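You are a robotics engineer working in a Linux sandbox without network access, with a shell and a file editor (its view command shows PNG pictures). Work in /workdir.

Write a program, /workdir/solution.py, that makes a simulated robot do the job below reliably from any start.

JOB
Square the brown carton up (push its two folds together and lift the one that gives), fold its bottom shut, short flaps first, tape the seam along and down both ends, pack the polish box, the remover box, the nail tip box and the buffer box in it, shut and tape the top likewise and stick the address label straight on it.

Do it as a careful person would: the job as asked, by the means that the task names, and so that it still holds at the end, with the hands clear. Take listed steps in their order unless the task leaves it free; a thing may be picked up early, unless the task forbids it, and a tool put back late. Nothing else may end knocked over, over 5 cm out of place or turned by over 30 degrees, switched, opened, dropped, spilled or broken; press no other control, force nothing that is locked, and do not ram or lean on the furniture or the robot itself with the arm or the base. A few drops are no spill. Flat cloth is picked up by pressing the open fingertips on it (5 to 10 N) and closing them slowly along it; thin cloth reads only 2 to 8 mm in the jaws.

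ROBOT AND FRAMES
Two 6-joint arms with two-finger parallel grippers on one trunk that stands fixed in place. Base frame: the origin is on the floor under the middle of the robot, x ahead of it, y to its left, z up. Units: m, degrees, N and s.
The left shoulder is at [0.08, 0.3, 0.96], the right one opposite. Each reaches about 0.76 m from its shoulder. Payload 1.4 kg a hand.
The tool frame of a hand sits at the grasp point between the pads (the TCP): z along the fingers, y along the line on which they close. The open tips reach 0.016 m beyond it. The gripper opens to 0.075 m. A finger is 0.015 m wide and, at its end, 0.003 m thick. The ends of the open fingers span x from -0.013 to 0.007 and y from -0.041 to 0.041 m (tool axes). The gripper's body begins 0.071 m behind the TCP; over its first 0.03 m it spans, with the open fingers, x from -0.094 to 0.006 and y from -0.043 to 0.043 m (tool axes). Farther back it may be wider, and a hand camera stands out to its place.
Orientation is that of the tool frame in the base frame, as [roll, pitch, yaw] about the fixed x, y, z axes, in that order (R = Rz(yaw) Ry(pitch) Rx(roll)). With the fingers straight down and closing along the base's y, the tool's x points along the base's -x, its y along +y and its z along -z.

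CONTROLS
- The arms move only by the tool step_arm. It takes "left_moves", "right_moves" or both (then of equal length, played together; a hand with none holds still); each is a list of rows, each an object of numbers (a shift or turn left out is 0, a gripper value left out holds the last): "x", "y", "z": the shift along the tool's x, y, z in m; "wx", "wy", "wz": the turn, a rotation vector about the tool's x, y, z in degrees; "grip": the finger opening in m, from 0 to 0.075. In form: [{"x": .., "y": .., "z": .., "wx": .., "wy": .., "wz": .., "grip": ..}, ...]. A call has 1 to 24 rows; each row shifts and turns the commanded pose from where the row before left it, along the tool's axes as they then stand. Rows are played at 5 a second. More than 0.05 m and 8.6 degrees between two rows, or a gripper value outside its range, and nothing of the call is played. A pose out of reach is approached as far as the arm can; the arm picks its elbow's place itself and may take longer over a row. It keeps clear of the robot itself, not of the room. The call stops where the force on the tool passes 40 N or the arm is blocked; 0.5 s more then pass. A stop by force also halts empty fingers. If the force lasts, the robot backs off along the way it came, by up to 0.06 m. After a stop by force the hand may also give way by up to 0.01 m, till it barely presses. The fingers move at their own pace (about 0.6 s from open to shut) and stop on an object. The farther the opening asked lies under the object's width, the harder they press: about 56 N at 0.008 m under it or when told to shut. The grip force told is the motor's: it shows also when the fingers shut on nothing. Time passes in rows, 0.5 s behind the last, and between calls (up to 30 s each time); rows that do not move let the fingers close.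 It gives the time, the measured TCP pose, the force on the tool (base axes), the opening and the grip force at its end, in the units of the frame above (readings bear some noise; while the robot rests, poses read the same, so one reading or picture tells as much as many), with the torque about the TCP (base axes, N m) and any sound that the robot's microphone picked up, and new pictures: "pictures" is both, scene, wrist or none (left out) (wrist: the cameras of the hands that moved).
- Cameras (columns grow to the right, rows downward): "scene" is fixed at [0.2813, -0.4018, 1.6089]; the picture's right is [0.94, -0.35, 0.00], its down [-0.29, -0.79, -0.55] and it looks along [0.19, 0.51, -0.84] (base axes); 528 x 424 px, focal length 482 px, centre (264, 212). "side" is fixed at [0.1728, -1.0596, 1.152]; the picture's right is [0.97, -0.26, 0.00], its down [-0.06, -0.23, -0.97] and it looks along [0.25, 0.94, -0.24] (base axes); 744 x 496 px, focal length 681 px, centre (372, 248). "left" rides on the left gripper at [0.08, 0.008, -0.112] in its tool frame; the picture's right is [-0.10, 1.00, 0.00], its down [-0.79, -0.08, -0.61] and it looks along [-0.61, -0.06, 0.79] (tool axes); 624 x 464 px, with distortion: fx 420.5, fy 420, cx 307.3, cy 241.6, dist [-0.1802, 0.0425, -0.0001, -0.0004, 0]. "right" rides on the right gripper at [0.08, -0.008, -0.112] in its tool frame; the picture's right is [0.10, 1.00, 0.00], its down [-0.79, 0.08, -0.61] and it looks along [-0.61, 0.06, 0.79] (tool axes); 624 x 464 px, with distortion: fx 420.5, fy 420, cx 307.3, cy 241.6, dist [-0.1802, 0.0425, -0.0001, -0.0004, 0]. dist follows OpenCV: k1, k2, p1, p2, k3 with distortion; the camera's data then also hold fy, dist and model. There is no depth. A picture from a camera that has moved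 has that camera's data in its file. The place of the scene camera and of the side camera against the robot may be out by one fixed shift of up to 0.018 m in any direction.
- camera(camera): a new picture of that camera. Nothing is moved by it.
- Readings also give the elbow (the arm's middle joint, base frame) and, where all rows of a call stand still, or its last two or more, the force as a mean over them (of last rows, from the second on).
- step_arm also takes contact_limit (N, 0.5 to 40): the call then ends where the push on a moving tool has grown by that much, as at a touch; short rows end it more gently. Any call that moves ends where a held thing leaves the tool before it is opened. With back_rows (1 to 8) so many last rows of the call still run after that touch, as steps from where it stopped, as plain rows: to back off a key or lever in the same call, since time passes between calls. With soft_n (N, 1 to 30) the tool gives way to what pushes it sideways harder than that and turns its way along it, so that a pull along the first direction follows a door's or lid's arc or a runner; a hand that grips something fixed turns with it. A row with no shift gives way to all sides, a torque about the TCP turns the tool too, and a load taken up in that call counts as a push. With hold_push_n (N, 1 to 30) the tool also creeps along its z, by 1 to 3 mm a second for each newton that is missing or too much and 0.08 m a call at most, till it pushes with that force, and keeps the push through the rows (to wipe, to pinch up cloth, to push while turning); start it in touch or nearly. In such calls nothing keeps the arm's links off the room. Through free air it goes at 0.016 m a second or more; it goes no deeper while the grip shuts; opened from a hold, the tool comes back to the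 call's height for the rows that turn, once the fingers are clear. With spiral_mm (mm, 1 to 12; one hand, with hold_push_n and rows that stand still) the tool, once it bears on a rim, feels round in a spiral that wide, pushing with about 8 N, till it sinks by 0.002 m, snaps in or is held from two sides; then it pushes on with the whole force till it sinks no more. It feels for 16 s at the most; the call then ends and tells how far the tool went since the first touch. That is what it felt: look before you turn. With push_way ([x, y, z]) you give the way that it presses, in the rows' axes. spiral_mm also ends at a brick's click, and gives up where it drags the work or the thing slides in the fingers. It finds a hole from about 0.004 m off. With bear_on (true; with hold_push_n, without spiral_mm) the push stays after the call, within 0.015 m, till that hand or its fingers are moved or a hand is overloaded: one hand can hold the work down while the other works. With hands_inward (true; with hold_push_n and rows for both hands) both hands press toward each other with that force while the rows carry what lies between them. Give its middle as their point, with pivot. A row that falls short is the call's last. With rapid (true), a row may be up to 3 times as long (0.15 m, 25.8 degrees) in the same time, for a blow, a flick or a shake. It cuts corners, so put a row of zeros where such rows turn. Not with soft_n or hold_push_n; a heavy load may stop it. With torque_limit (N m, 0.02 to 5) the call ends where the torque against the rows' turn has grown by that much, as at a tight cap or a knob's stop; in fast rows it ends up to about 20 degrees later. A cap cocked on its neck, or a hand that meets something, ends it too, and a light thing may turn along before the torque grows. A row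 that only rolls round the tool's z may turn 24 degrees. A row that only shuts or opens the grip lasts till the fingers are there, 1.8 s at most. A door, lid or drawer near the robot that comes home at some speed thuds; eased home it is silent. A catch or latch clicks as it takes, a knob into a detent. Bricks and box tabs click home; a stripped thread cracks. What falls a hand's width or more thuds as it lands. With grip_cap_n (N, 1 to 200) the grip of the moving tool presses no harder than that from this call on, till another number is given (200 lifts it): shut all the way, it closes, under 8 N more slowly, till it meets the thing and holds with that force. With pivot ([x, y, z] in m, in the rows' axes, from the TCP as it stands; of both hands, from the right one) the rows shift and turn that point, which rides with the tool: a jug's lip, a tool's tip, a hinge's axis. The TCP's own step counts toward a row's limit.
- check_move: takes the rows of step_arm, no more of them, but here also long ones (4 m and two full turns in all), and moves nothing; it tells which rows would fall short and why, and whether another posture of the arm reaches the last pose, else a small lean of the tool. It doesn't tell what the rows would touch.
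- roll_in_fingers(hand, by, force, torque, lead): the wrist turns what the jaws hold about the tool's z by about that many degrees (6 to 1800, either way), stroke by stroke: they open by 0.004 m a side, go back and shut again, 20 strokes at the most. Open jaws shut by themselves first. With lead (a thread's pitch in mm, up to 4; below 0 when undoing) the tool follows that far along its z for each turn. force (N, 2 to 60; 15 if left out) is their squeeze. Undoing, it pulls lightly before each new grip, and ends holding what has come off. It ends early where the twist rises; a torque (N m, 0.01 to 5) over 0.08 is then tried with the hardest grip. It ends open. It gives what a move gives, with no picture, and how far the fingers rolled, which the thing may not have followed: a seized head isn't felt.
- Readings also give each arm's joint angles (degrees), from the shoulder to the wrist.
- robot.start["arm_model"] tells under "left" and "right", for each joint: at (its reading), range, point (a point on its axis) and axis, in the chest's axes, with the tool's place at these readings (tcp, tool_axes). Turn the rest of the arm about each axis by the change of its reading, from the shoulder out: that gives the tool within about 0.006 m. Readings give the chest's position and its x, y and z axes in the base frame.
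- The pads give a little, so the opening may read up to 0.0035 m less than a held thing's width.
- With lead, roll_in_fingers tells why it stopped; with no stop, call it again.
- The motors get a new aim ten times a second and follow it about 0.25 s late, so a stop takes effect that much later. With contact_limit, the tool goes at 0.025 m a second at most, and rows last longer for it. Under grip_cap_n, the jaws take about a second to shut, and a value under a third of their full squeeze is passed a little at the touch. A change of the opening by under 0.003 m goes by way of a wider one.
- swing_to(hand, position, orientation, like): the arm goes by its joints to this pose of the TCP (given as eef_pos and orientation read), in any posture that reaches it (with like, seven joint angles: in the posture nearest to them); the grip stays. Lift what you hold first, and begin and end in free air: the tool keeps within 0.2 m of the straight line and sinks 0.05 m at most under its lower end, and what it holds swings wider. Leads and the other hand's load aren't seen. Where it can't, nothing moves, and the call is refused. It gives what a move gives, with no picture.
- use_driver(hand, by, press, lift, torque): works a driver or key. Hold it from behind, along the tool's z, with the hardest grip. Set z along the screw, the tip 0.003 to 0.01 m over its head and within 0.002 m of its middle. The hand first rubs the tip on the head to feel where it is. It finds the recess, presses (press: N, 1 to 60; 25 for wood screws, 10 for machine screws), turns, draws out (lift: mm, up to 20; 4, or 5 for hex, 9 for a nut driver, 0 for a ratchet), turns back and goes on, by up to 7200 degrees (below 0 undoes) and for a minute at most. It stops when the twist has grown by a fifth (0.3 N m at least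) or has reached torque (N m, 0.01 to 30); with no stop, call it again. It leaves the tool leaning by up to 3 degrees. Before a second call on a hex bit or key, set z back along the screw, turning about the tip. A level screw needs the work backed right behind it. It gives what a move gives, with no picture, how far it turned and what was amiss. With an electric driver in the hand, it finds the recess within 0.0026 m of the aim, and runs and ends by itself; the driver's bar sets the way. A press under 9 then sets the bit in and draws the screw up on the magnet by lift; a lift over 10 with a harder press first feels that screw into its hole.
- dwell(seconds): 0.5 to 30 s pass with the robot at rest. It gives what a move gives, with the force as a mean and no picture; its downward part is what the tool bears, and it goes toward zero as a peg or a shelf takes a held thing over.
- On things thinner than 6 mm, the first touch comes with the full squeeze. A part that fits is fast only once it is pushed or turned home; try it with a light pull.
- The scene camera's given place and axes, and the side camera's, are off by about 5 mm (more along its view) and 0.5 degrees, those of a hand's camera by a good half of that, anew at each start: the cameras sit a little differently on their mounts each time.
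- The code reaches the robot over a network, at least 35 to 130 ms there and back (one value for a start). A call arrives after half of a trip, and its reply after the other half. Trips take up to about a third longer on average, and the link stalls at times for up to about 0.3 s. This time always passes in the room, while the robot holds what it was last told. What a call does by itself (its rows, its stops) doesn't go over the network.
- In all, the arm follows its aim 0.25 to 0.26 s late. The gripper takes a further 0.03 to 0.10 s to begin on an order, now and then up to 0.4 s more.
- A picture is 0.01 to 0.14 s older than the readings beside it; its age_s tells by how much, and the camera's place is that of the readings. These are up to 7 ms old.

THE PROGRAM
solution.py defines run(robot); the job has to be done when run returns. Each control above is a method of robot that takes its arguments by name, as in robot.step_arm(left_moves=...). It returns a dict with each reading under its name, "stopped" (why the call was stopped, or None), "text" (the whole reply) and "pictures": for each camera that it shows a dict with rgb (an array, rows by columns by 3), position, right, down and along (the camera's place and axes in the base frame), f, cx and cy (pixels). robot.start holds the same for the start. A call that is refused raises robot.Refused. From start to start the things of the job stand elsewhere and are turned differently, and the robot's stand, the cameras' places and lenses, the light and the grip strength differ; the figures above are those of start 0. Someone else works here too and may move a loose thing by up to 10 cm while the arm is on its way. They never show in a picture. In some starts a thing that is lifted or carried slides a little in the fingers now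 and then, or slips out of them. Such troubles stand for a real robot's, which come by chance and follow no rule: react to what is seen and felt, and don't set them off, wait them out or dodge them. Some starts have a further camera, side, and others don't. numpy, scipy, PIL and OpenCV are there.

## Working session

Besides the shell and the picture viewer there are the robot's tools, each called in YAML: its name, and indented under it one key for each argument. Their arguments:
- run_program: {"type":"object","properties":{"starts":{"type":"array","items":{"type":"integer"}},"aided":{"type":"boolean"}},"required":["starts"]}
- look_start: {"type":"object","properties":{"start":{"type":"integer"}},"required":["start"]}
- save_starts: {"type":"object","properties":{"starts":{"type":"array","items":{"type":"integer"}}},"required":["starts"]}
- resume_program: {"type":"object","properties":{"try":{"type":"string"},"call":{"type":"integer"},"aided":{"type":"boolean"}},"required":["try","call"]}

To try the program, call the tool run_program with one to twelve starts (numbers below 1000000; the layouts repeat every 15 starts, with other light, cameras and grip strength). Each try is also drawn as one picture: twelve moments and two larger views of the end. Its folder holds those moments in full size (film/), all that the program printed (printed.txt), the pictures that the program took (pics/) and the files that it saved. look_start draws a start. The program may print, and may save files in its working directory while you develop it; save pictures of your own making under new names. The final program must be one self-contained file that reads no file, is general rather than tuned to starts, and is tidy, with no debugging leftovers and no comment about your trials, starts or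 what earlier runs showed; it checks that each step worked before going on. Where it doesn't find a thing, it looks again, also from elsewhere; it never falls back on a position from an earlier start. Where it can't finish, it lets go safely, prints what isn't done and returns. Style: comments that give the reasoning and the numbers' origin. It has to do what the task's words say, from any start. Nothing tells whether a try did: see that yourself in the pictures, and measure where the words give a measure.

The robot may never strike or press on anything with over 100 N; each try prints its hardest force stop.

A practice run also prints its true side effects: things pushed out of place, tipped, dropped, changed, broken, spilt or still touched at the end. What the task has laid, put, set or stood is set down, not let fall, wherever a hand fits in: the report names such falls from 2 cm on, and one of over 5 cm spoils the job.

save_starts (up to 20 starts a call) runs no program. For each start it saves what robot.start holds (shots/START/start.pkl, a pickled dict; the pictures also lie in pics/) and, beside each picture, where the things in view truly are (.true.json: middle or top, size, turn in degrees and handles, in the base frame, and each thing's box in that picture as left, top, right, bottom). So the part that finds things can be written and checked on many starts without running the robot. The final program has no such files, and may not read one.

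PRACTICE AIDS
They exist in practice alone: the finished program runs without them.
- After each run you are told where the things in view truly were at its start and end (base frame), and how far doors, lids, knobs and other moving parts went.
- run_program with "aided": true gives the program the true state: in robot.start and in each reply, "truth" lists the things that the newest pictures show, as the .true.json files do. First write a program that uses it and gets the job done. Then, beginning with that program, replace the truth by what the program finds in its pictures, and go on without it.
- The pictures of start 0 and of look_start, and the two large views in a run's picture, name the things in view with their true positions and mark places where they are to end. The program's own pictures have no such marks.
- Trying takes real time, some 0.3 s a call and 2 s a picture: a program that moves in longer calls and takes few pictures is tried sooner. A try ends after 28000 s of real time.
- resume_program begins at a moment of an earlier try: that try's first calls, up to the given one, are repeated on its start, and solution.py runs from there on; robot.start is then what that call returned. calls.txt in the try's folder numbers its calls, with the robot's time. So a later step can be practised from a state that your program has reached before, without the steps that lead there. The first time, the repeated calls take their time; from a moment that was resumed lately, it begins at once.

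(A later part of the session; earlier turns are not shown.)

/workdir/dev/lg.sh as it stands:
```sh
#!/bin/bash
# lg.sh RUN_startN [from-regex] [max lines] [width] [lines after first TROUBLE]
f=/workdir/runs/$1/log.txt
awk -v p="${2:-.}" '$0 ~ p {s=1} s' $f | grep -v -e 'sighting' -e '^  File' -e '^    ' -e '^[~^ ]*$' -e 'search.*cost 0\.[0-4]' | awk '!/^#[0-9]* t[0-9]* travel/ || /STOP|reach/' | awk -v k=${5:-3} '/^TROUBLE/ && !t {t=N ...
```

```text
truly, at the start (base frame, m): brown carton middle [0.482, -0.076, 0.742], turned -98.0 degrees; polish box middle [0.369, 0.24, 0.763], turned -91.0 degrees; brown carton inside top [0.44, -0.07, 0.818], turned -98.0 degrees; remover box middle [0.452, 0.239, 0.765], turned -91.0 degrees; nail tip box middle [0.366, 0.117, 0.757], turned -91.0 degrees; buffer box middle [0.449, 0.116, 0.759], turned -91.0 degrees; address label middle [0.56, 0.162, 0.821], turned -91.0 degrees; green work board middle [0.493, 0.183, 0.743], turned -91.0 degrees; brown carton front bottom flap middle [0.396, -0.064, 0.742], turned to 0.0 degrees (shut 90.0, open 0.0); brown carton left bottom flap middle [0.405, -0.034, 0.748], turned to 0.0 degrees (shut 90.0, open 0.0); brown carton back bottom flap middle [0.374, -0.212, 0.751], turned to 0.0 degrees (shut 90.0, open 0.0); label feeder middle [0.598, 0.161, 0.783], turned -91.0 degrees; brown carton right bottom flap middle [0.374, -0.242, 0.744], turned to -0.0 degrees (shut 90.0, open 0.0); brown carton left wall middle [0.486, -0.046, 0.748], turned to 2.0 degrees (shut 90.0, open 0.0); brown carton back wall middle [0.46, -0.225, 0.751], turned to 178.0 degrees (shut 90.0, open 0.0); brown carton right wall middle [0.455, -0.255, 0.744], turned to 2.0 degrees (shut 90.0, open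 0.0)
truly, at the end (base frame, m): brown carton middle [0.488, -0.156, 0.79], turned -107.0 degrees; address label middle [0.394, -0.079, 0.84], turned 163.0 degrees; brown carton right top flap middle [0.393, -0.201, 0.834], turned to 89.7 degrees (shut 90.0, open 0.0); brown carton right wall middle [0.383, -0.238, 0.79], turned to 88.0 degrees (shut 90.0, open 0.0); brown carton back top flap middle [0.376, -0.127, 0.838], turned to 90.0 degrees (shut 90.0, open 0.0); brown carton front top flap middle [0.452, -0.145, 0.838], turned to 89.8 degrees (shut 90.0, open 0.0); red tape gun middle [0.478, -0.467, 0.775], turned -3.0 degrees; brown carton back wall middle [0.34, -0.116, 0.79], turned to 92.0 degrees (shut 90.0, open 0.0); brown carton left top flap middle [0.435, -0.07, 0.834], turned to 89.7 degrees (shut 90.0, open 0.0); brown work board middle [0.488, -0.464, 0.743], turned -93.0 degrees; green work board middle [0.493, 0.183, 0.743], turned -91.0 degrees; brown carton back bottom flap middle [0.376, -0.127, 0.742], turned to 90.0 degrees (shut 90.0, open 0.0); brown carton front bottom flap middle [0.452, -0.145, 0.742], turned to 90.0 degrees (shut 90.0, open 0.0)
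truly, parts that move: brown carton front bottom flap turns from 90 (shut) to 0 (open) degrees: 0 at the start, -1.5 to 90.3 on the way, 90 at the end; brown carton left bottom flap turns from 90 (shut) to 0 (open) degrees: 0 at the start, -5 to 96.6 on the way, 89.7 at the end; brown carton back bottom flap turns from 90 (shut) to 0 (open) degrees: 0 at the start, 0 to 90.3 on the way, 90 at the end; brown carton right bottom flap turns from 90 (shut) to 0 (open) degrees: -0 at the start, -3.7 to 96.7 on the way, 89.7 at the end; brown carton left wall turns from 90 (shut) to 0 (open) degrees: 2 at the start, 2 to 135 on the way, 88 at the end; brown carton back wall turns from 90 (shut) to 0 (open) degrees: 178 at the start, 45 to 178 on the way, 92 at the end; brown carton right wall turns from 90 (shut) to 0 (open) degrees: 2 at the start, 2 to 135 on the way, 88 at the end; brown carton right top flap turns from 90 (shut) to 0 (open) degrees: -0 at the start, -2.6 to 92.2 on the way, 89.7 at the end
C[ 0.414 -0.136  0.79 ] y-17 p-90 r-0 w88 bB90 fB90 bT90 fT90 lT90 rT90

start 81: the program ran to its end; ended at 1220 s after 608 calls; force stops 0; side effects: none; picture: runs/088_start81/film.png
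truly, at the start (base frame, m): brown carton middle [0.379, -0.102, 0.742], turned -99.0 degrees; polish box middle [0.382, 0.11, 0.763], turned -14.0 degrees; brown carton inside top [0.338, -0.096, 0.818], turned -99.0 degrees; remover box middle [0.402, 0.191, 0.765], turned -14.0 degrees; nail tip box middle [0.502, 0.081, 0.757], turned -14.0 degrees; buffer box middle [0.522, 0.162, 0.759], turned -14.0 degrees; address label middle [0.501, 0.28, 0.821], turned -14.0 degrees; brown carton left bottom flap middle [0.303, -0.059, 0.748], turned to 0.0 degrees (shut 90.0, open 0.0); brown carton left wall middle [0.384, -0.073, 0.748], turned to 2.0 degrees (shut 90.0, open 0.0); brown carton front bottom flap middle [0.294, -0.088, 0.742], turned to 0.0 degrees (shut 90.0, open 0.0); green work board middle [0.466, 0.219, 0.743], turned -14.0 degrees; brown carton left top flap middle [0.466, -0.086, 0.748], turned to 0.0 degrees (shut 90.0, open 0.0); brown carton front top flap middle [0.465, -0.117, 0.742], turned to 0.0 degrees (shut 90.0, open 0.0); brown carton back bottom flap middle [0.27, -0.236, 0.751], turned to 0.0 degrees (shut 90.0, open 0.0); brown carton back wall middle [0.355, -0.25, 0.751], turned to 178.0 degrees (shut 90.0, open 0.0); label feeder middle [0.51, 0.317, 0.783], turned -14.0 degrees
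truly, at the end (base frame, m): brown carton middle [0.451, -0.164, 0.79], turned -88.0 degrees; brown carton inside top [0.374, -0.167, 0.748], turned -88.0 degrees; address label middle [0.34, -0.124, 0.84], turned -178.0 degrees; brown carton right top flap middle [0.376, -0.238, 0.834], turned to 89.8 degrees (shut 90.0, open 0.0); brown carton back top flap middle [0.336, -0.172, 0.838], turned to 90.1 degrees (shut 90.0, open 0.0); brown carton right wall middle [0.379, -0.276, 0.79], turned to 88.5 degrees (shut 90.0, open 0.0); brown carton front top flap middle [0.413, -0.166, 0.838], turned to 90.0 degrees (shut 90.0, open 0.0); brown carton back wall middle [0.298, -0.174, 0.79], turned to 91.5 degrees (shut 90.0, open 0.0); brown carton left top flap middle [0.372, -0.1, 0.834], turned to 89.8 degrees (shut 90.0, open 0.0); label feeder middle [0.51, 0.317, 0.783], turned -14.0 degrees; red tape gun middle [0.438, -0.491, 0.775], turned -6.0 degrees; brown work board middle [0.454, -0.498, 0.743], turned -96.0 degrees; brown carton back bottom flap middle [0.336, -0.172, 0.742], turned to 90.0 degrees (shut 90.0, open 0.0); green work board middle [0.466, 0.219, 0.743], turned -14.0 degrees; brown carton left wall middle [0.37, -0.062, 0.79], turned to 88.5 degrees (shut 90.0, open 0.0)
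truly, parts that move: brown carton left bottom flap turns from 90 (shut) to 0 (open) degrees: 0 at the start, -3.5 to 99.5 on the way, 89.7 at the end; brown carton left wall turns from 90 (shut) to 0 (open) degrees: 2 at the start, 2 to 135 on the way, 88.5 at the end; brown carton front bottom flap turns from 90 (shut) to 0 (open) degrees: 0 at the start, -3.2 to 90.3 on the way, 89.8 at the end; brown carton left top flap turns from 90 (shut) to 0 (open) degrees: 0 at the start, -0.9 to 98.5 on the way, 89.8 at the end; brown carton front top flap turns from 90 (shut) to 0 (open) degrees: 0 at the start, 0 to 90.3 on the way, 90 at the end; brown carton back bottom flap turns from 90 (shut) to 0 (open) degrees: 0 at the start, 0 to 90.3 on the way, 90 at the end; brown carton back wall turns from 90 (shut) to 0 (open) degrees: 178 at the start, 45 to 178 on the way, 91.5 at the end; brown carton right wall turns from 90 (shut) to 0 (open) degrees: 2 at the start, 2 to 135 on the way, 88.5 at the end
C[ 0.375 -0.169  0.79 ] y2 p-90 r0 w88 bB90 bT90 fT90 lT90 rT90

start 85: the program ran to its end; ended at 836 s after 409 calls; force stops 0; side effects: none; picture: runs/088_start85/film.png
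truly, at the start (base frame, m): brown carton middle [0.526, 0.018, 0.742], turned -107.0 degrees; polish box middle [0.396, 0.402, 0.763], turned -91.0 degrees; brown carton inside top [0.485, 0.03, 0.818], turned -107.0 degrees; remover box middle [0.479, 0.4, 0.765], turned -91.0 degrees; nail tip box middle [0.394, 0.279, 0.757], turned -91.0 degrees; buffer box middle [0.477, 0.277, 0.759], turned -91.0 degrees; address label middle [0.588, 0.324, 0.821], turned -91.0 degrees; brown carton back bottom flap middle [0.398, -0.099, 0.751], turned to 0.0 degrees (shut 90.0, open 0.0); brown carton right bottom flap middle [0.393, -0.129, 0.744], turned to -0.0 degrees (shut 90.0, open 0.0); brown carton front bottom flap middle [0.443, 0.044, 0.742], turned to 0.0 degrees (shut 90.0, open 0.0); brown carton left bottom flap middle [0.456, 0.071, 0.748], turned to 0.0 degrees (shut 90.0, open 0.0); brown carton back wall middle [0.481, -0.125, 0.751], turned to 178.0 degrees (shut 90.0, open 0.0); brown carton right wall middle [0.472, -0.154, 0.744], turned to 2.0 degrees (shut 90.0, open 0.0); brown carton left wall middle [0.535, 0.047, 0.748], turned to 2.0 degrees (shut 90.0, open 0.0); green work board middle [0.52, 0.345, 0.743], turned -91.0 degrees; brown carton back top flap middle [0.563, -0.151, 0.751], turned to 0.0 degrees (shut 90.0, open 0.0)
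truly, at the end (base frame, m): brown carton middle [0.476, -0.195, 0.79], turned -91.0 degrees; polish box middle [0.382, -0.158, 0.764], turned 179.0 degrees; remover box middle [0.381, -0.232, 0.766], turned 179.0 degrees; nail tip box middle [0.386, -0.233, 0.796], turned 179.0 degrees; buffer box middle [0.34, -0.016, 0.765], turned -53.0 degrees; address label middle [0.588, 0.324, 0.821], turned -91.0 degrees; brown carton back top flap middle [0.322, -0.194, 0.876], turned to -1.0 degrees (shut 90.0, open 0.0); brown carton left top flap middle [0.401, -0.088, 0.872], turned to -0.4 degrees (shut 90.0, open 0.0); brown carton back wall middle [0.323, -0.194, 0.79], turned to 90.5 degrees (shut 90.0, open 0.0); brown carton right top flap middle [0.398, -0.302, 0.872], turned to -0.2 degrees (shut 90.0, open 0.0); brown carton front top flap middle [0.476, -0.195, 0.877], turned to 0.1 degrees (shut 90.0, open 0.0); brown carton left wall middle [0.401, -0.088, 0.79], turned to 89.5 degrees (shut 90.0, open 0.0); brown carton right wall middle [0.398, -0.302, 0.79], turned to 89.5 degrees (shut 90.0, open 0.0); brown carton left bottom flap middle [0.401, -0.126, 0.746], turned to 89.7 degrees (shut 90.0, open 0.0); brown carton right bottom flap middle [0.398, -0.264, 0.746], turned to 89.8 degrees (shut 90.0, open 0.0); brown carton front bottom flap middle [0.438, -0.195, 0.742], turned to 90.1 degrees (shut 90.0, open 0.0)
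truly, parts that move: brown carton back bottom flap turns from 90 (shut) to 0 (open) degrees: 0 at the start, -1 to 90.3 on the way, 89.9 at the end; brown carton right bottom flap turns from 90 (shut) to 0 (open) degrees: -0 at the start, -5.1 to 99.2 on the way, 89.8 at the end; brown carton front bottom flap turns from 90 (shut) to 0 (open) degrees: 0 at the start, 0 to 90.3 on the way, 90.1 at the end; brown carton left bottom flap turns from 90 (shut) to 0 (open) degrees: 0 at the start, -2.7 to 96.7 on the way, 89.7 at the end; brown carton back wall turns from 90 (shut) to 0 (open) degrees: 178 at the start, 45 to 178 on the way, 90.5 at the end; brown carton right wall turns from 90 (shut) to 0 (open) degrees: 2 at the start, 2 to 135 on the way, 89.5 at the end; brown carton left wall turns from 90 (shut) to 0 (open) degrees: 2 at the start, 2 to 135 on the way, 89.5 at the end; brown carton back top flap turns from 90 (shut) to 0 (open) degrees: 0 at the start, -1.5 to 1.3 on the way, -1 at the end
FAILED pack Trouble('nothing yellow of the right size was found')
C[ 0.399 -0.195  0.79 ] y-1 p-90 r-0 w90 fB90 lB90 rB90 bT-1 fT0 lT-0 rT-0

start 88: the program ran to its end; ended at 1265 s after 619 calls; force stops 0; side effects: none; picture: runs/088_start88/film.png
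truly, at the start (base frame, m): brown carton middle [0.424, -0.13, 0.742], turned -104.0 degrees; polish box middle [0.322, 0.22, 0.763], turned -88.0 degrees; brown carton inside top [0.383, -0.12, 0.819], turned -104.0 degrees; remover box middle [0.405, 0.223, 0.765], turned -88.0 degrees; nail tip box middle [0.326, 0.097, 0.757], turned -88.0 degrees; buffer box middle [0.409, 0.1, 0.759], turned -88.0 degrees; address label middle [0.518, 0.152, 0.821], turned -88.0 degrees; brown carton left bottom flap middle [0.352, -0.081, 0.748], turned to 0.0 degrees (shut 90.0, open 0.0); brown carton front bottom flap middle [0.341, -0.109, 0.742], turned to 0.1 degrees (shut 90.0, open 0.0); brown carton left wall middle [0.432, -0.101, 0.748], turned to 2.0 degrees (shut 90.0, open 0.0); brown carton back bottom flap middle [0.304, -0.254, 0.751], turned to 0.0 degrees (shut 90.0, open 0.0); brown carton back wall middle [0.388, -0.275, 0.751], turned to 178.0 degrees (shut 90.0, open 0.0); brown carton right bottom flap middle [0.3, -0.284, 0.744], turned to -0.0 degrees (shut 90.0, open 0.0); brown carton left top flap middle [0.512, -0.121, 0.748], turned to 0.0 degrees (shut 90.0, open 0.0); brown carton front top flap middle [0.508, -0.151, 0.742], turned to -0.0 degrees (shut 90.0, open 0.0); brown carton right wall middle [0.38, -0.305, 0.745], turned to 2.0 degrees (shut 90.0, open 0.0)
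truly, at the end (base frame, m): brown carton middle [0.458, -0.176, 0.79], turned -112.0 degrees; address label middle [0.368, -0.099, 0.84], turned 158.0 degrees; brown carton right top flap middle [0.358, -0.214, 0.834], turned to 89.7 degrees (shut 90.0, open 0.0); brown carton right wall middle [0.346, -0.25, 0.79], turned to 87.5 degrees (shut 90.0, open 0.0); brown carton front top flap middle [0.422, -0.162, 0.838], turned to 89.9 degrees (shut 90.0, open 0.0); brown carton back top flap middle [0.348, -0.139, 0.838], turned to 90.1 degrees (shut 90.0, open 0.0); red tape gun middle [0.429, -0.477, 0.775], turned 2.0 degrees; brown carton left top flap middle [0.412, -0.088, 0.834], turned to 89.7 degrees (shut 90.0, open 0.0); brown carton back wall middle [0.313, -0.125, 0.79], turned to 92.5 degrees (shut 90.0, open 0.0); brown work board middle [0.445, -0.482, 0.743], turned -87.0 degrees; green work board middle [0.449, 0.169, 0.743], turned -88.0 degrees
truly, parts that move: brown carton left bottom flap turns from 90 (shut) to 0 (open) degrees: 0 at the start, -3.5 to 96.9 on the way, 89.7 at the end; brown carton front bottom flap turns from 90 (shut) to 0 (open) degrees: 0.1 at the start, -1.4 to 90.3 on the way, 90 at the end; brown carton left wall turns from 90 (shut) to 0 (open) degrees: 2 at the start, 2 to 135 on the way, 87.5 at the end; brown carton back bottom flap turns from 90 (shut) to 0 (open) degrees: 0 at the start, -0.7 to 90.3 on the way, 89.9 at the end; brown carton back wall turns from 90 (shut) to 0 (open) degrees: 178 at the start, 45 to 178 on the way, 92.5 at the end; brown carton right bottom flap turns from 90 (shut) to 0 (open) degrees: -0 at the start, -6.6 to 96.7 on the way, 89.7 at the end; brown carton left top flap turns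 from 90 (shut) to 0 (open) degrees: 0 at the start, -2.9 to 95.2 on the way, 89.7 at the end; brown carton front top flap turns from 90 (shut) to 0 (open) degrees: -0 at the start, -0 to 90.2 on the way, 89.9 at the end
C[ 0.386 -0.151  0.79 ] y-22 p-90 r-0 w88 bT90 fT90 lT90 rT90

start 89: the program ran to its end; ended at 1129 s after 566 calls; force stops 0; side effects: none; picture: runs/088_start89/film.png
truly, at the start (base frame, m): brown carton middle [0.509, -0.017, 0.742], turned -106.0 degrees; polish box middle [0.437, 0.236, 0.763], turned -16.0 degrees; brown carton inside top [0.469, -0.005, 0.818], turned -106.0 degrees; remover box middle [0.46, 0.316, 0.765], turned -16.0 degrees; nail tip box middle [0.556, 0.202, 0.757], turned -16.0 degrees; buffer box middle [0.579, 0.282, 0.759], turned -16.0 degrees; address label middle [0.563, 0.401, 0.821], turned -16.0 degrees; brown carton front bottom flap middle [0.426, 0.007, 0.742], turned to 0.0 degrees (shut 90.0, open 0.0); brown carton back bottom flap middle [0.385, -0.137, 0.751], turned to 0.0 degrees (shut 90.0, open 0.0); brown carton left bottom flap middle [0.438, 0.035, 0.748], turned to 0.0 degrees (shut 90.0, open 0.0); brown carton right bottom flap middle [0.38, -0.167, 0.744], turned to -0.0 degrees (shut 90.0, open 0.0); green work board middle [0.525, 0.341, 0.743], turned -16.0 degrees; brown carton back wall middle [0.468, -0.161, 0.751], turned to 178.0 degrees (shut 90.0, open 0.0); brown carton left wall middle [0.518, 0.012, 0.748], turned to 2.0 degrees (shut 90.0, open 0.0); label feeder middle [0.573, 0.438, 0.783], turned -16.0 degrees; brown carton right wall middle [0.459, -0.19, 0.744], turned to 2.0 degrees (shut 90.0, open 0.0)
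truly, at the end (base frame, m): brown carton middle [0.534, -0.06, 0.79], turned -73.0 degrees; brown carton inside top [0.461, -0.082, 0.748], turned -73.0 degrees; address label middle [0.418, -0.049, 0.84], turned -164.0 degrees; brown carton right top flap middle [0.48, -0.148, 0.834], turned to 89.9 degrees (shut 90.0, open 0.0); brown carton back top flap middle [0.424, -0.093, 0.838], turned to 90.2 degrees (shut 90.0, open 0.0); red tape gun middle [0.5, -0.368, 0.775], turned -1.0 degrees; brown carton right wall middle [0.491, -0.184, 0.79], turned to 89.9 degrees (shut 90.0, open 0.0); brown carton back wall middle [0.387, -0.104, 0.79], turned to 90.1 degrees (shut 90.0, open 0.0); label feeder middle [0.573, 0.438, 0.783], turned -16.0 degrees; brown work board middle [0.511, -0.38, 0.743], turned -91.0 degrees; green work board middle [0.525, 0.341, 0.743], turned -16.0 degrees; brown carton front top flap middle [0.498, -0.071, 0.838], turned to 90.1 degrees (shut 90.0, open 0.0)
truly, parts that move: brown carton front bottom flap turns from 90 (shut) to 0 (open) degrees: 0 at the start, 0 to 90.3 on the way, 90 at the end; brown carton back bottom flap turns from 90 (shut) to 0 (open) degrees: 0 at the start, -2.8 to 90.3 on the way, 90 at the end; brown carton left bottom flap turns from 90 (shut) to 0 (open) degrees: 0 at the start, -2.3 to 95.9 on the way, 89.7 at the end; brown carton right bottom flap turns from 90 (shut) to 0 (open) degrees: -0 at the start, -0.2 to 98.8 on the way, 89.7 at the end; brown carton back wall turns from 90 (shut) to 0 (open) degrees: 178 at the start, 45 to 178 on the way, 90.1 at the end; brown carton left wall turns from 90 (shut) to 0 (open) degrees: 2 at the start, 2 to 135 on the way, 89.9 at the end; brown carton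 right wall turns from 90 (shut) to 0 (open) degrees: 2 at the start, 2 to 135 on the way, 89.9 at the end; brown carton right top flap turns from 90 (shut) to 0 (open) degrees: -0 at the start, -0.8 to 97.1 on the way, 89.9 at the end
C[ 0.461 -0.082  0.79 ] y17 p-90 r0 w90 bT90 fT90 rT90

start 78: the program ran to its end; ended at 1293 s after 588 calls; force stops 0; side effects: none; picture: runs/088_start78/film.png
truly, at the start (base frame, m): brown carton middle [0.328, -0.053, 0.742], turned -78.0 degrees; polish box middle [0.563, 0.154, 0.763], turned 85.0 degrees; brown carton inside top [0.287, -0.062, 0.818], turned -78.0 degrees; remover box middle [0.48, 0.161, 0.765], turned 85.0 degrees; nail tip box middle [0.573, 0.277, 0.757], turned 85.0 degrees; buffer box middle [0.49, 0.283, 0.759], turned 85.0 degrees; address label middle [0.377, 0.245, 0.821], turned 85.0 degrees; label feeder middle [0.339, 0.248, 0.783], turned 85.0 degrees; brown carton left bottom flap middle [0.241, -0.041, 0.748], turned to 0.0 degrees (shut 90.0, open 0.0); brown carton front bottom flap middle [0.244, -0.071, 0.742], turned to 0.0 degrees (shut 90.0, open 0.0); brown carton left wall middle [0.322, -0.023, 0.748], turned to 2.0 degrees (shut 90.0, open 0.0); brown carton back bottom flap middle [0.276, -0.218, 0.751], turned to 0.0 degrees (shut 90.0, open 0.0); brown carton left top flap middle [0.402, -0.006, 0.748], turned to 0.0 degrees (shut 90.0, open 0.0); brown carton back wall middle [0.36, -0.199, 0.751], turned to 178.0 degrees (shut 90.0, open 0.0); brown carton front top flap middle [0.413, -0.035, 0.742], turned to 0.0 degrees (shut 90.0, open 0.0); green work board middle [0.443, 0.219, 0.743], turned 85.0 degrees
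truly, at the end (base frame, m): brown carton middle [0.42, -0.179, 0.79], turned -45.0 degrees; brown carton inside top [0.366, -0.234, 0.748], turned -45.0 degrees; address label middle [0.345, -0.265, 0.841], turned 45.0 degrees; brown carton back top flap middle [0.342, -0.265, 0.838], turned to 90.2 degrees (shut 90.0, open 0.0); brown carton right top flap middle [0.415, -0.285, 0.834], turned to 89.9 degrees (shut 90.0, open 0.0); brown carton front top flap middle [0.393, -0.206, 0.838], turned to 89.9 degrees (shut 90.0, open 0.0); brown carton left top flap middle [0.32, -0.186, 0.834], turned to 89.9 degrees (shut 90.0, open 0.0); brown carton back wall middle [0.315, -0.292, 0.79], turned to 92.3 degrees (shut 90.0, open 0.0); brown carton right wall middle [0.443, -0.311, 0.79], turned to 87.7 degrees (shut 90.0, open 0.0); label feeder middle [0.339, 0.248, 0.783], turned 85.0 degrees; red tape gun middle [0.333, -0.449, 0.775], turned 2.0 degrees; brown carton left wall middle [0.292, -0.16, 0.79], turned to 87.7 degrees (shut 90.0, open 0.0); brown work board middle [0.337, -0.45, 0.743], turned -88.0 degrees; green work board middle [0.443, 0.219, 0.743], turned 85.0 degrees; leaflet middle [0.636, -0.243, 0.873], turned -90.0 degrees
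truly, parts that move: brown carton left bottom flap turns from 90 (shut) to 0 (open) degrees: 0 at the start, -5.8 to 95.7 on the way, 89.7 at the end; brown carton front bottom flap turns from 90 (shut) to 0 (open) degrees: 0 at the start, -1.6 to 90.3 on the way, 90 at the end; brown carton left wall turns from 90 (shut) to 0 (open) degrees: 2 at the start, 2 to 135 on the way, 87.7 at the end; brown carton back bottom flap turns from 90 (shut) to 0 (open) degrees: 0 at the start, -1.5 to 90.3 on the way, 90 at the end; brown carton left top flap turns from 90 (shut) to 0 (open) degrees: 0 at the start, 0 to 93 on the way, 89.9 at the end; brown carton back wall turns from 90 (shut) to 0 (open) degrees: 178 at the start, 45 to 178 on the way, 92.3 at the end; brown carton front top flap turns from 90 (shut) to 0 (open) degrees: 0 at the start, -0.6 to 90.1 on the way, 89.9 at the end; brown carton right bottom flap turns from 90 (shut) to 0 (open) degrees: -0 at the start, -8.8 to 96.4 on the way, 89.7 at the end
C[ 0.367 -0.235  0.79 ] y45 p-90 r-0 w88 rB90 bT90 fT90 lT90 rT90

start 77: the program ran to its end; ended at 1184 s after 572 calls; force stops 0; side effects: none; picture: runs/088_start77/film.png
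truly, at the start (base frame, m): brown carton middle [0.525, -0.09, 0.742], turned -90.0 degrees; polish box middle [0.627, 0.389, 0.763], turned -178.0 degrees; brown carton inside top [0.482, -0.09, 0.818], turned -90.0 degrees; remover box middle [0.63, 0.306, 0.765], turned -178.0 degrees; nail tip box middle [0.504, 0.384, 0.757], turned -178.0 degrees; buffer box middle [0.507, 0.301, 0.759], turned -178.0 degrees; address label middle [0.56, 0.193, 0.821], turned -178.0 degrees; brown carton left bottom flap middle [0.442, -0.06, 0.748], turned to 0.0 degrees (shut 90.0, open 0.0); brown carton front bottom flap middle [0.438, -0.09, 0.742], turned to 0.0 degrees (shut 90.0, open 0.0); label feeder middle [0.561, 0.155, 0.783], turned -178.0 degrees; brown carton back bottom flap middle [0.438, -0.24, 0.751], turned to 0.0 degrees (shut 90.0, open 0.0); brown carton left wall middle [0.525, -0.06, 0.748], turned to 2.0 degrees (shut 90.0, open 0.0); brown carton right bottom flap middle [0.442, -0.27, 0.744], turned to -0.0 degrees (shut 90.0, open 0.0); green work board middle [0.577, 0.262, 0.743], turned -178.0 degrees; brown carton back wall middle [0.525, -0.24, 0.751], turned to 178.0 degrees (shut 90.0, open 0.0); brown carton right wall middle [0.525, -0.27, 0.744], turned to 2.0 degrees (shut 90.0, open 0.0)
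truly, at the end (base frame, m): brown carton middle [0.538, -0.093, 0.79], turned -119.0 degrees; address label middle [0.452, -0.019, 0.84], turned 152.0 degrees; brown carton right top flap middle [0.438, -0.117, 0.834], turned to 89.8 degrees (shut 90.0, open 0.0); brown carton right wall middle [0.419, -0.15, 0.79], turned to 89.6 degrees (shut 90.0, open 0.0); red tape gun middle [0.54, -0.452, 0.775], turned 1.0 degrees; brown carton front top flap middle [0.505, -0.075, 0.838], turned to 90.0 degrees (shut 90.0, open 0.0); brown carton back top flap middle [0.437, -0.038, 0.838], turned to 90.1 degrees (shut 90.0, open 0.0); brown work board middle [0.55, -0.46, 0.743], turned -90.0 degrees
truly, parts that move: brown carton left bottom flap turns from 90 (shut) to 0 (open) degrees: 0 at the start, -4.5 to 100.1 on the way, 89.7 at the end; brown carton front bottom flap turns from 90 (shut) to 0 (open) degrees: 0 at the start, -1.3 to 90.3 on the way, 90 at the end; brown carton back bottom flap turns from 90 (shut) to 0 (open) degrees: 0 at the start, -1.9 to 90.3 on the way, 90 at the end; brown carton left wall turns from 90 (shut) to 0 (open) degrees: 2 at the start, 2 to 135 on the way, 89.6 at the end; brown carton right bottom flap turns from 90 (shut) to 0 (open) degrees: -0 at the start, -6.9 to 99.7 on the way, 89.7 at the end; brown carton back wall turns from 90 (shut) to 0 (open) degrees: 178 at the start, 45 to 178 on the way, 90.4 at the end; brown carton right wall turns from 90 (shut) to 0 (open) degrees: 2 at the start, 2 to 135 on the way, 89.6 at the end; brown carton left top flap turns from 90 (shut) to 0 (open) degrees: 0 at the start, -2.2 to 96.8 on the way, 89.8 at the end
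C[ 0.471 -0.056  0.79 ] y-29 p-90 r0 w90 bT90 fT90 rT90

start 87: the program ran to its end; ended at 1237 s after 574 calls; force stops 0; side effects: none; picture: runs/088_start87/film.png
truly, at the start (base frame, m): brown carton middle [0.471, -0.102, 0.742], turned -112.0 degrees; polish box middle [0.333, 0.25, 0.763], turned -94.0 degrees; brown carton inside top [0.432, -0.087, 0.818], turned -112.0 degrees; remover box middle [0.416, 0.244, 0.765], turned -94.0 degrees; nail tip box middle [0.324, 0.128, 0.757], turned -94.0 degrees; buffer box middle [0.407, 0.122, 0.759], turned -94.0 degrees; address label middle [0.52, 0.162, 0.821], turned -94.0 degrees; brown carton front bottom flap middle [0.391, -0.07, 0.742], turned to 0.0 degrees (shut 90.0, open 0.0); brown carton left bottom flap middle [0.405, -0.044, 0.748], turned to 0.0 degrees (shut 90.0, open 0.0); brown carton back bottom flap middle [0.335, -0.21, 0.751], turned to 0.0 degrees (shut 90.0, open 0.0); brown carton right bottom flap middle [0.328, -0.239, 0.744], turned to -0.0 degrees (shut 90.0, open 0.0); green work board middle [0.454, 0.186, 0.743], turned -94.0 degrees; brown carton left wall middle [0.482, -0.074, 0.748], turned to 2.0 degrees (shut 90.0, open 0.0); brown carton back wall middle [0.416, -0.242, 0.751], turned to 178.0 degrees (shut 90.0, open 0.0); brown carton right wall middle [0.404, -0.27, 0.744], turned to 2.0 degrees (shut 90.0, open 0.0); label feeder middle [0.558, 0.159, 0.783], turned -94.0 degrees
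truly, at the end (base frame, m): brown carton middle [0.473, -0.173, 0.79], turned -117.0 degrees; address label middle [0.388, -0.087, 0.84], turned 153.0 degrees; brown carton right top flap middle [0.372, -0.2, 0.834], turned to 89.8 degrees (shut 90.0, open 0.0); brown carton right wall middle [0.355, -0.235, 0.79], turned to 88.7 degrees (shut 90.0, open 0.0); brown carton front top flap middle [0.439, -0.156, 0.838], turned to 90.0 degrees (shut 90.0, open 0.0); brown carton back top flap middle [0.369, -0.123, 0.838], turned to 90.2 degrees (shut 90.0, open 0.0); red tape gun middle [0.437, -0.476, 0.775], turned -1.0 degrees; brown carton left top flap middle [0.436, -0.079, 0.834], turned to 89.8 degrees (shut 90.0, open 0.0); brown carton back wall middle [0.335, -0.106, 0.79], turned to 91.3 degrees (shut 90.0, open 0.0); brown work board middle [0.442, -0.482, 0.743], turned -91.0 degrees; green work board middle [0.454, 0.186, 0.743], turned -94.0 degrees; label feeder middle [0.558, 0.159, 0.783], turned -94.0 degrees
truly, parts that move: brown carton front bottom flap turns from 90 (shut) to 0 (open) degrees: 0 at the start, -1.7 to 90.3 on the way, 90 at the end; brown carton left bottom flap turns from 90 (shut) to 0 (open) degrees: 0 at the start, -2.5 to 96.9 on the way, 89.7 at the end; brown carton back bottom flap turns from 90 (shut) to 0 (open) degrees: 0 at the start, -1.5 to 90.3 on the way, 90 at the end; brown carton right bottom flap turns from 90 (shut) to 0 (open) degrees: -0 at the start, -4.5 to 98.9 on the way, 89.7 at the end; brown carton left wall turns from 90 (shut) to 0 (open) degrees: 2 at the start, 2 to 135 on the way, 88.7 at the end; brown carton back wall turns from 90 (shut) to 0 (open) degrees: 178 at the start, 45 to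 178 on the way, 91.3 at the end; brown carton right wall turns from 90 (shut) to 0 (open) degrees: 2 at the start, 2 to 135 on the way, 88.7 at the end; brown carton right top flap turns from 90 (shut) to 0 (open) degrees: -0 at the start, -0.1 to 95.3 on the way, 89.8 at the end
C[ 0.404 -0.14   0.79 ] y-27 p-90 r-0 w89 bT90 fT90 lT90 rT90

start 86: the program ran to its end; ended at 1250 s after 573 calls; force stops 0; side effects: none; picture: runs/088_start86/film.png
truly, at the start (base frame, m): brown carton middle [0.425, -0.09, 0.742], turned -90.0 degrees; polish box middle [0.626, 0.177, 0.763], turned 88.0 degrees; brown carton inside top [0.382, -0.09, 0.818], turned -90.0 degrees; remover box middle [0.543, 0.179, 0.765], turned 89.0 degrees; nail tip box middle [0.629, 0.3, 0.757], turned 89.0 degrees; buffer box middle [0.546, 0.302, 0.759], turned 88.0 degrees; address label middle [0.435, 0.257, 0.821], turned 89.0 degrees; brown carton left bottom flap middle [0.342, -0.06, 0.748], turned to 0.0 degrees (shut 90.0, open 0.0); brown carton front bottom flap middle [0.338, -0.09, 0.742], turned to 0.0 degrees (shut 90.0, open 0.0); brown carton left wall middle [0.425, -0.06, 0.748], turned to 2.0 degrees (shut 90.0, open 0.0); label feeder middle [0.397, 0.258, 0.783], turned 88.0 degrees; brown carton back bottom flap middle [0.338, -0.24, 0.751], turned to 0.0 degrees (shut 90.0, open 0.0); brown carton back wall middle [0.425, -0.24, 0.751], turned to 178.0 degrees (shut 90.0, open 0.0); brown carton right bottom flap middle [0.342, -0.27, 0.744], turned to -0.0 degrees (shut 90.0, open 0.0); brown carton left top flap middle [0.507, -0.06, 0.748], turned to 0.0 degrees (shut 90.0, open 0.0); brown carton front top flap middle [0.511,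 -0.09, 0.742], turned to 0.0 degrees (shut 90.0, open 0.0)
truly, at the end (base frame, m): brown carton middle [0.46, -0.092, 0.79], turned -45.0 degrees; brown carton inside top [0.406, -0.147, 0.748], turned -45.0 degrees; address label middle [0.384, -0.18, 0.84], turned 41.0 degrees; brown carton back top flap middle [0.382, -0.178, 0.838], turned to 90.0 degrees (shut 90.0, open 0.0); brown carton right top flap middle [0.456, -0.198, 0.834], turned to 89.7 degrees (shut 90.0, open 0.0); label feeder middle [0.397, 0.261, 0.783], turned 89.0 degrees; brown carton back wall middle [0.355, -0.205, 0.79], turned to 92.0 degrees (shut 90.0, open 0.0); brown carton front top flap middle [0.433, -0.12, 0.838], turned to 90.0 degrees (shut 90.0, open 0.0); brown carton right wall middle [0.484, -0.224, 0.79], turned to 88.0 degrees (shut 90.0, open 0.0); brown carton left top flap middle [0.359, -0.1, 0.834], turned to 89.7 degrees (shut 90.0, open 0.0); red tape gun middle [0.442, -0.461, 0.775], turned 0.0 degrees; brown work board middle [0.45, -0.46, 0.743], turned -90.0 degrees; green work board middle [0.502, 0.235, 0.743], turned 88.0 degrees; brown carton left wall middle [0.331, -0.074, 0.79], turned to 88.0 degrees (shut 90.0, open 0.0)
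truly, parts that move: brown carton left bottom flap turns from 90 (shut) to 0 (open) degrees: 0 at the start, -3.3 to 100.1 on the way, 89.7 at the end; brown carton front bottom flap turns from 90 (shut) to 0 (open) degrees: 0 at the start, -1.7 to 90.3 on the way, 90 at the end; brown carton left wall turns from 90 (shut) to 0 (open) degrees: 2 at the start, 2 to 135.1 on the way, 88 at the end; brown carton back bottom flap turns from 90 (shut) to 0 (open) degrees: 0 at the start, -1.5 to 90.3 on the way, 90 at the end; brown carton back wall turns from 90 (shut) to 0 (open) degrees: 178 at the start, 45 to 178 on the way, 92 at the end; brown carton right bottom flap turns from 90 (shut) to 0 (open) degrees: -0 at the start, -7.4 to 95 on the way, 89.7 at the end; brown carton left top flap turns from 90 (shut) to 0 (open) degrees: 0 at the start, -3.4 to 94.2 on the way, 89.7 at the end; brown carton front top flap turns from 90 (shut) to 0 (open) degrees: 0 at the start, 0 to 90.3 on the way, 90 at the end
C[ 0.407 -0.149  0.79 ] y45 p-90 r-0 w88 bT90 fT90 lT90 rT90
```

```bash
cd /workdir && cp -r src src_088 && dev/lg.sh 088_start85 '== pack' 120 260
```

```text
== pack (call 266)
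#267 follow:868 L[.332 .103 .968] w75 R[.321 -.161 .968] w75 
#268 follow:869 L[.375 .074 .942] w50 R[.364 -.137 .943] w50 
 fit94 fit_carton:966 card m0.91 .368 -.029 -3.6 true C[ .369 -.03 .79 ] y-3 p-90 w89 bB90 lB90 rB90
#272 carry_by_short_flaps:1591 L[.377 .075 .883] w50 R[.366 -.137 .884] w50 
#273 pinch:1577 L[.377 .075 .883] w3 R[.365 -.137 .883] w2 | C[.37 -.031 .79 ] y-3 p-90 w89 lB90 rB90 
#274 carry_by_short_flaps:1593 L[.402 -.089 .884] w3 R[.398 -.302 .883] w2 | C[.399 -.195 .79 ] y-1 p-90 w90 lB90 rB90 
#275 move_to_pack:2139 L[.402 -.088 .883] w30 R[.399 -.302 .882] w30 | C[.4 -.195 .79 ] y-1 p-90 w90 lB90 rB90 
#276 move_to_pack:2140 L[.401 -.088 .932] w30 R[.399 -.303 .933] w30 
#277 follow:868 L[.341 -.054 1.008] w30 R[.345 -.341 1.004] w30 
#278 follow:869 L[.305 -.027 .991] w75 R[.305 -.352 .991] w75 
 fit95 fit_carton:966 card m0.95 .403 -.194 -.2 .9 2.9 1.9 -2.7 true C[ .4 -.195 .79 ] y-1 p-90 w90 lB90 rB90
#282 follow:869 R[.352 -.35 1.11 ] w75 | C[.4 -.195 .79 ] y-1 p-90 w90 bB90 lB90 
 search plan:2073 270 95 -.00243 cost 3.59 !!
#283 follow:869 L[.409 .361 .845] w75 | C[.4 -.195 .79 ] y-1 p-90 w90 rB90 
#284 follow:869 L[.395 .391 .834] w75 
 fit96 seek:1100 pink m1.00 .394 .401 89.3 true ([.396, .402, .763], -91.0)
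 fit97 seek:1100 pink m1.00 .394 .401 89.3 true ([.396, .402, .763], -91.0)
#286 follow:869 L[.395 .391 .834] w75 
#287 pick:2081 L[.395 .401 .766] w75 
#288 pick:2082 L[.395 .401 .766] w50 
#289 pick:2089 L[.395 .4 .814] w50 
#290 follow:869 L[.402 .005 .811] w50 | C[.4 -.195 .79 ] y-1 p-90 w90 bB90 fB90 lB90 
#291 follow:869 L[.402 .005 .811] w50 
#292 set_down:2096 L[.402 .006 .765] e[-2 2 6] F[-3 2 11] w50 
#293 set_down:2101 L[.402 .006 .766] e[-2 2 7] w65 
#294 set_down:2102 L[.403 .004 .81 ] w65 
#295 follow:869 L[.365 .351 1.106] w65 | C[.4 -.195 .79 ] y-1 p-90 w90 bB90 rB90 
 search plan:2073 170 95 0 cost 5.92 !!
#296 follow:869 R[.389 .008 .83 ] e[5 0 1] w75 | C[.4 -.195 .79 ] y-1 p-90 w90 B90 
 fit98 seek:1100 pink m1.00 .402 .007 -9.7 true ([.402, .006, .757], 170.0)
 fit99 seek:1100 pink m1.00 .402 .007 -9.8 true ([.402, .006, .757], 170.0)
#298 follow:869 R[.389 .008 .83 ] e[5 0 1] w75 
#299 pick:2081 R[.384 .009 .761] e[4 -1 2] w75 
#300 pick:2082 R[.386 .008 .761] e[5 -2 2] w50 
#301 pick:2089 R[.383 .009 .808] w50 
#302 follow:869 R[.382 -.158 .951] w50 | C[.4 -.195 .79 ] y-1 p-90 w90 bB90 lB90 
 fit100 fit_carton:966 card m0.81 .405 -.200 .4 true C[ .4 -.195 .79 ] y-1 p-90 w90 bB90 lB90
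#304 follow:869 R[.382 -.158 .951] w50 
#305 set_down:2096 R[.368 -.158 .773] e[1 -1 6] F[1 1 10] w50 | C[.399 -.195 .79 ] y-1 p-90 w90 B90 
#306 set_down:2101 R[.366 -.158 .775] e[-1 -1 8] w65 | C[.399 -.195 .79 ] y-1 p-90 w90 B90 
#307 set_down:2102 R[.384 -.158 .95 ] w65 | C[.399 -.195 .79 ] y-1 p-90 w90 bB90 lB90 
#308 follow:868 L[.401 .18 1.063] w65 R[.356 -.268 .975] w65 | C[.399 -.195 .79 ] y-1 p-90 w90 bB90 fB90 rB90 
#309 follow:869 L[.308 -.026 .992] w75 R[.31 -.355 .988] w74 | C[.399 -.195 .79 ] y-1 p-90 w90 lB90 rB90 
 fit101 fit_carton:966 card m0.93 .402 -.195 -.9 1.0 2.4 2.3 -1.2 true C[ .399 -.195 .79 ] y-1 p-90 w90 lB90 rB90
#313 follow:869 R[.354 -.349 1.108] w74 | C[.399 -.195 .79 ] y-1 p-90 w90 bB90 lB90 
 search plan:2073 -90 95 .0082 cost 3.09 !!
#314 follow:869 L[.486 .32 .86 ] w75 | C[.399 -.195 .79 ] y-1 p-90 w90 rB90 
#315 follow:869 L[.478 .391 .838] w75 
 fit102 seek:1100 teal m1.00 .478 .399 -90.8 true ([.479, .4, .765], -91.0)
 fit103 seek:1100 teal m1.00 .478 .399 -90.8 true ([.479, .4, .765], -91.0)
#317 follow:869 L[.478 .391 .838] w75 
#318 pick:2081 L[.479 .401 .77 ] w75 
#319 pick:2082 L[.478 .401 .768] w37 
#320 pick:2089 L[.478 .4 .818] w37 
#321 follow:869 L[.405 .005 .816] w37 | C[.399 -.195 .79 ] y-1 p-90 w90 bB90 fB90 lB90 
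#322 set_down:2096 L[.405 .005 .765] w37 
#323 set_down:2101 L[.405 .004 .764] w52 
#324 set_down:2102 L[.405 .006 .813] w52 
#325 follow:869 L[.365 .351 1.106] w52 | C[.399 -.195 .79 ] y-1 p-90 w90 bB90 rB90 
 search plan:2073 170 95 0 cost 6.03 !!
#326 follow:869 R[.388 .005 .835] w74 | C[.399 -.195 .79 ] y-1 p-90 w90 B90 
 fit104 seek:1100 teal m1.00 .405 .006 -9.9 true ([.404, .005, .759], 170.0)
 fit105 seek:1100 teal m1.00 .405 .006 -9.9 true ([.404, .005, .759], 170.0)
#328 follow:869 R[.388 .005 .835] w74 
#329 pick:2081 R[.387 .007 .764] e[4 -2 1] w74 
#330 pick:2082 R[.387 .007 .763] e[4 -2 0] w37 
#331 pick:2089 R[.387 .007 .81 ] e[4 -2 -3] w37 
#332 follow:869 R[.379 -.23 .955] w37 | C[.399 -.195 .79 ] y-1 p-90 w90 bB90 rB90 
 fit106 fit_carton:966 card m0.92 .405 -.199 .6 true C[ .399 -.195 .79 ] y-1 p-90 w90 bB90 rB90
#334 follow:869 R[.379 -.23 .955] w37 
#335 set_down:2096 R[.365 -.232 .773] w37 | C[.399 -.195 .79 ] y-1 p-90 w90 B90 
#336 set_down:2101 R[.364 -.232 .774] w52 | C[.399 -.195 .79 ] y-1 p-90 w90 B90 
#337 set_down:2102 R[.38 -.232 .953] w52 | C[.399 -.195 .79 ] y-1 p-90 w90 bB90 rB90 
#338 follow:868 L[.402 .182 1.064] w52 R[.347 -.299 .972] w52 | C[.399 -.195 .79 ] y-1 p-90 w90 bB90 fB90 rB90 
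#339 follow:869 L[.31 -.024 .989] w75 R[.309 -.354 .989] w75 | C[.399 -.195 .79 ] y-1 p-90 w90 lB90 rB90 
 fit107 fit_carton:966 card m0.93 .402 -.195 -.9 -.9 2.4 2.2 -.7 true C[ .399 -.195 .79 ] y-1 p-90 w90 lB90 rB90
#343 follow:869 R[.354 -.35 1.108] w75 | C[.399 -.195 .79 ] y-1 p-90 w90 bB90 lB90 
#344 follow:869 L[.391 .27 .822] w75 | C[.399 -.195 .79 ] y-1 p-90 w90 
 fit108 seek:1100 purple m1.00 .392 .278 89.2 true ([.394, .279, .757], -91.0)
 fit109 seek:1100 purple m1.00 .393 .278 89.2 true ([.394, .279, .757], -91.0)
#346 follow:869 L[.391 .27 .822] w75 
#347 pick:2081 L[.393 .278 .754] w75 
#348 pick:2082 L[.394 .279 .753] w47 
#349 pick:2089 L[.392 .279 .802] w47 
#350 follow:869 L[.407 .018 .802] w47 | C[.399 -.195 .79 ] y-1 p-90 w90 bB90 fB90 lB90 
#351 follow:869 L[.405 .005 .799] w47 
#352 set_down:2096 L[.405 .005 .751] F[0 0 4] w47 
#353 set_down:2101 L[.405 .005 .75 ] w62 
#354 set_down:2102 L[.405 .005 .797] w62 
#355 follow:869 L[.364 .351 1.106] w62 | C[.399 -.195 .79 ] y-1 p-90 w90 bB90 rB90 
 search plan:2073 170 95 0 cost 6.05 !!
#356 follow:869 R[.39 .006 .816] e[4 -1 -1] w75 | C[.399 -.195 .79 ] y-1 p-90 w90 B90 
 fit110 seek:1100 purple m1.00 .404 .006 -9.5 true ([.404, .006, .751], 170.0)
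 fit111 seek:1100 purple m1.00 .404 .006 -9.5 true ([.404, .006, .751], 170.0)
#358 follow:869 R[.39 .006 .816] e[4 -1 -1] w75 
#359 pick:2081 R[.386 .008 .747] e[4 -1 0] w75 
#360 pick:2082 R[.386 .009 .746] e[4 -1 -1] w47 
#361 pick:2089 R[.387 .009 .794] e[4 -1 -3] w47 
#362 follow:869 R[.383 -.231 .938] w47 | C[.399 -.195 .79 ] y-1 p-90 w90 bB90 rB90 
 fit112 fit_carton:966 card m0.94 .404 -.199 .7 true C[ .399 -.195 .79 ] y-1 p-90 w90 bB90 rB90
#364 follow:869 R[.383 -.231 .938] w47 
#365 set_down:2096 R[.368 -.232 .795] w47 | C[.399 -.195 .79 ] y-1 p-90 w90 B90 
#366 set_down:2101 R[.367 -.232 .794] w62 
#367 set_down:2102 R[.383 -.231 .938] w62 | C[.399 -.195 .79 ] y-1 p-90 w90 bB90 rB90 
#368 follow:868 L[.398 .184 1.062] w62 R[.35 -.3 .965] w62 | C[.399 -.195 .79 ] y-1 p-90 w90 bB90 fB90 rB90 
#369 follow:869 L[.304 -.024 .993] w75 R[.308 -.355 .989] w75 | C[.399 -.195 .79 ] y-1 p-90 w90 lB90 rB90 
 fit113 fit_carton:966 card m0.94 .403 -.195 -.1 -1.6 2.5 2.0 -2.6 true C[ .399 -.195 .79 ] y-1 p-90 w90 lB90 rB90
#373 follow:869 R[.354 -.35 1.109] w75 | C[.399 -.195 .79 ] y-1 p-90 w90 bB90 lB90 
#374 follow:869 L[.476 .293 .827] e[1 4 0] w75 | C[.399 -.195 .79 ] y-1 p-90 w90 rB90 
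 fit114 seek:1100 yellow m0.93 .477 .278 -90.6 true ([.477, .277, .759], -91.0)
 fit115 seek:1100 yellow m0.93 .477 .278 -90.7 true ([.477, .277, .759], -91.0)
#376 follow:869 L[.476 .293 .826] e[1 4 0] w75 
#377 pick:2081 L[.479 .28 .76 ] w75 | C[.399 -.195 .79 ] y-1 p-90 w90 
#378 pick:2082 L[.478 .28 .759] w48 
#379 pick:2089 L[.478 .28 .807] w48 
#380 follow:869 L[.402 .005 .802] w48 | C[.399 -.195 .79 ] y-1 p-90 w90 bB90 fB90 lB90 
#381 set_down:2096 L[.403 .005 .754] w48 
#382 set_down:2101 L[.403 .006 .753] w63 
#383 set_down:2102 L[.403 .005 .801] w63 
```

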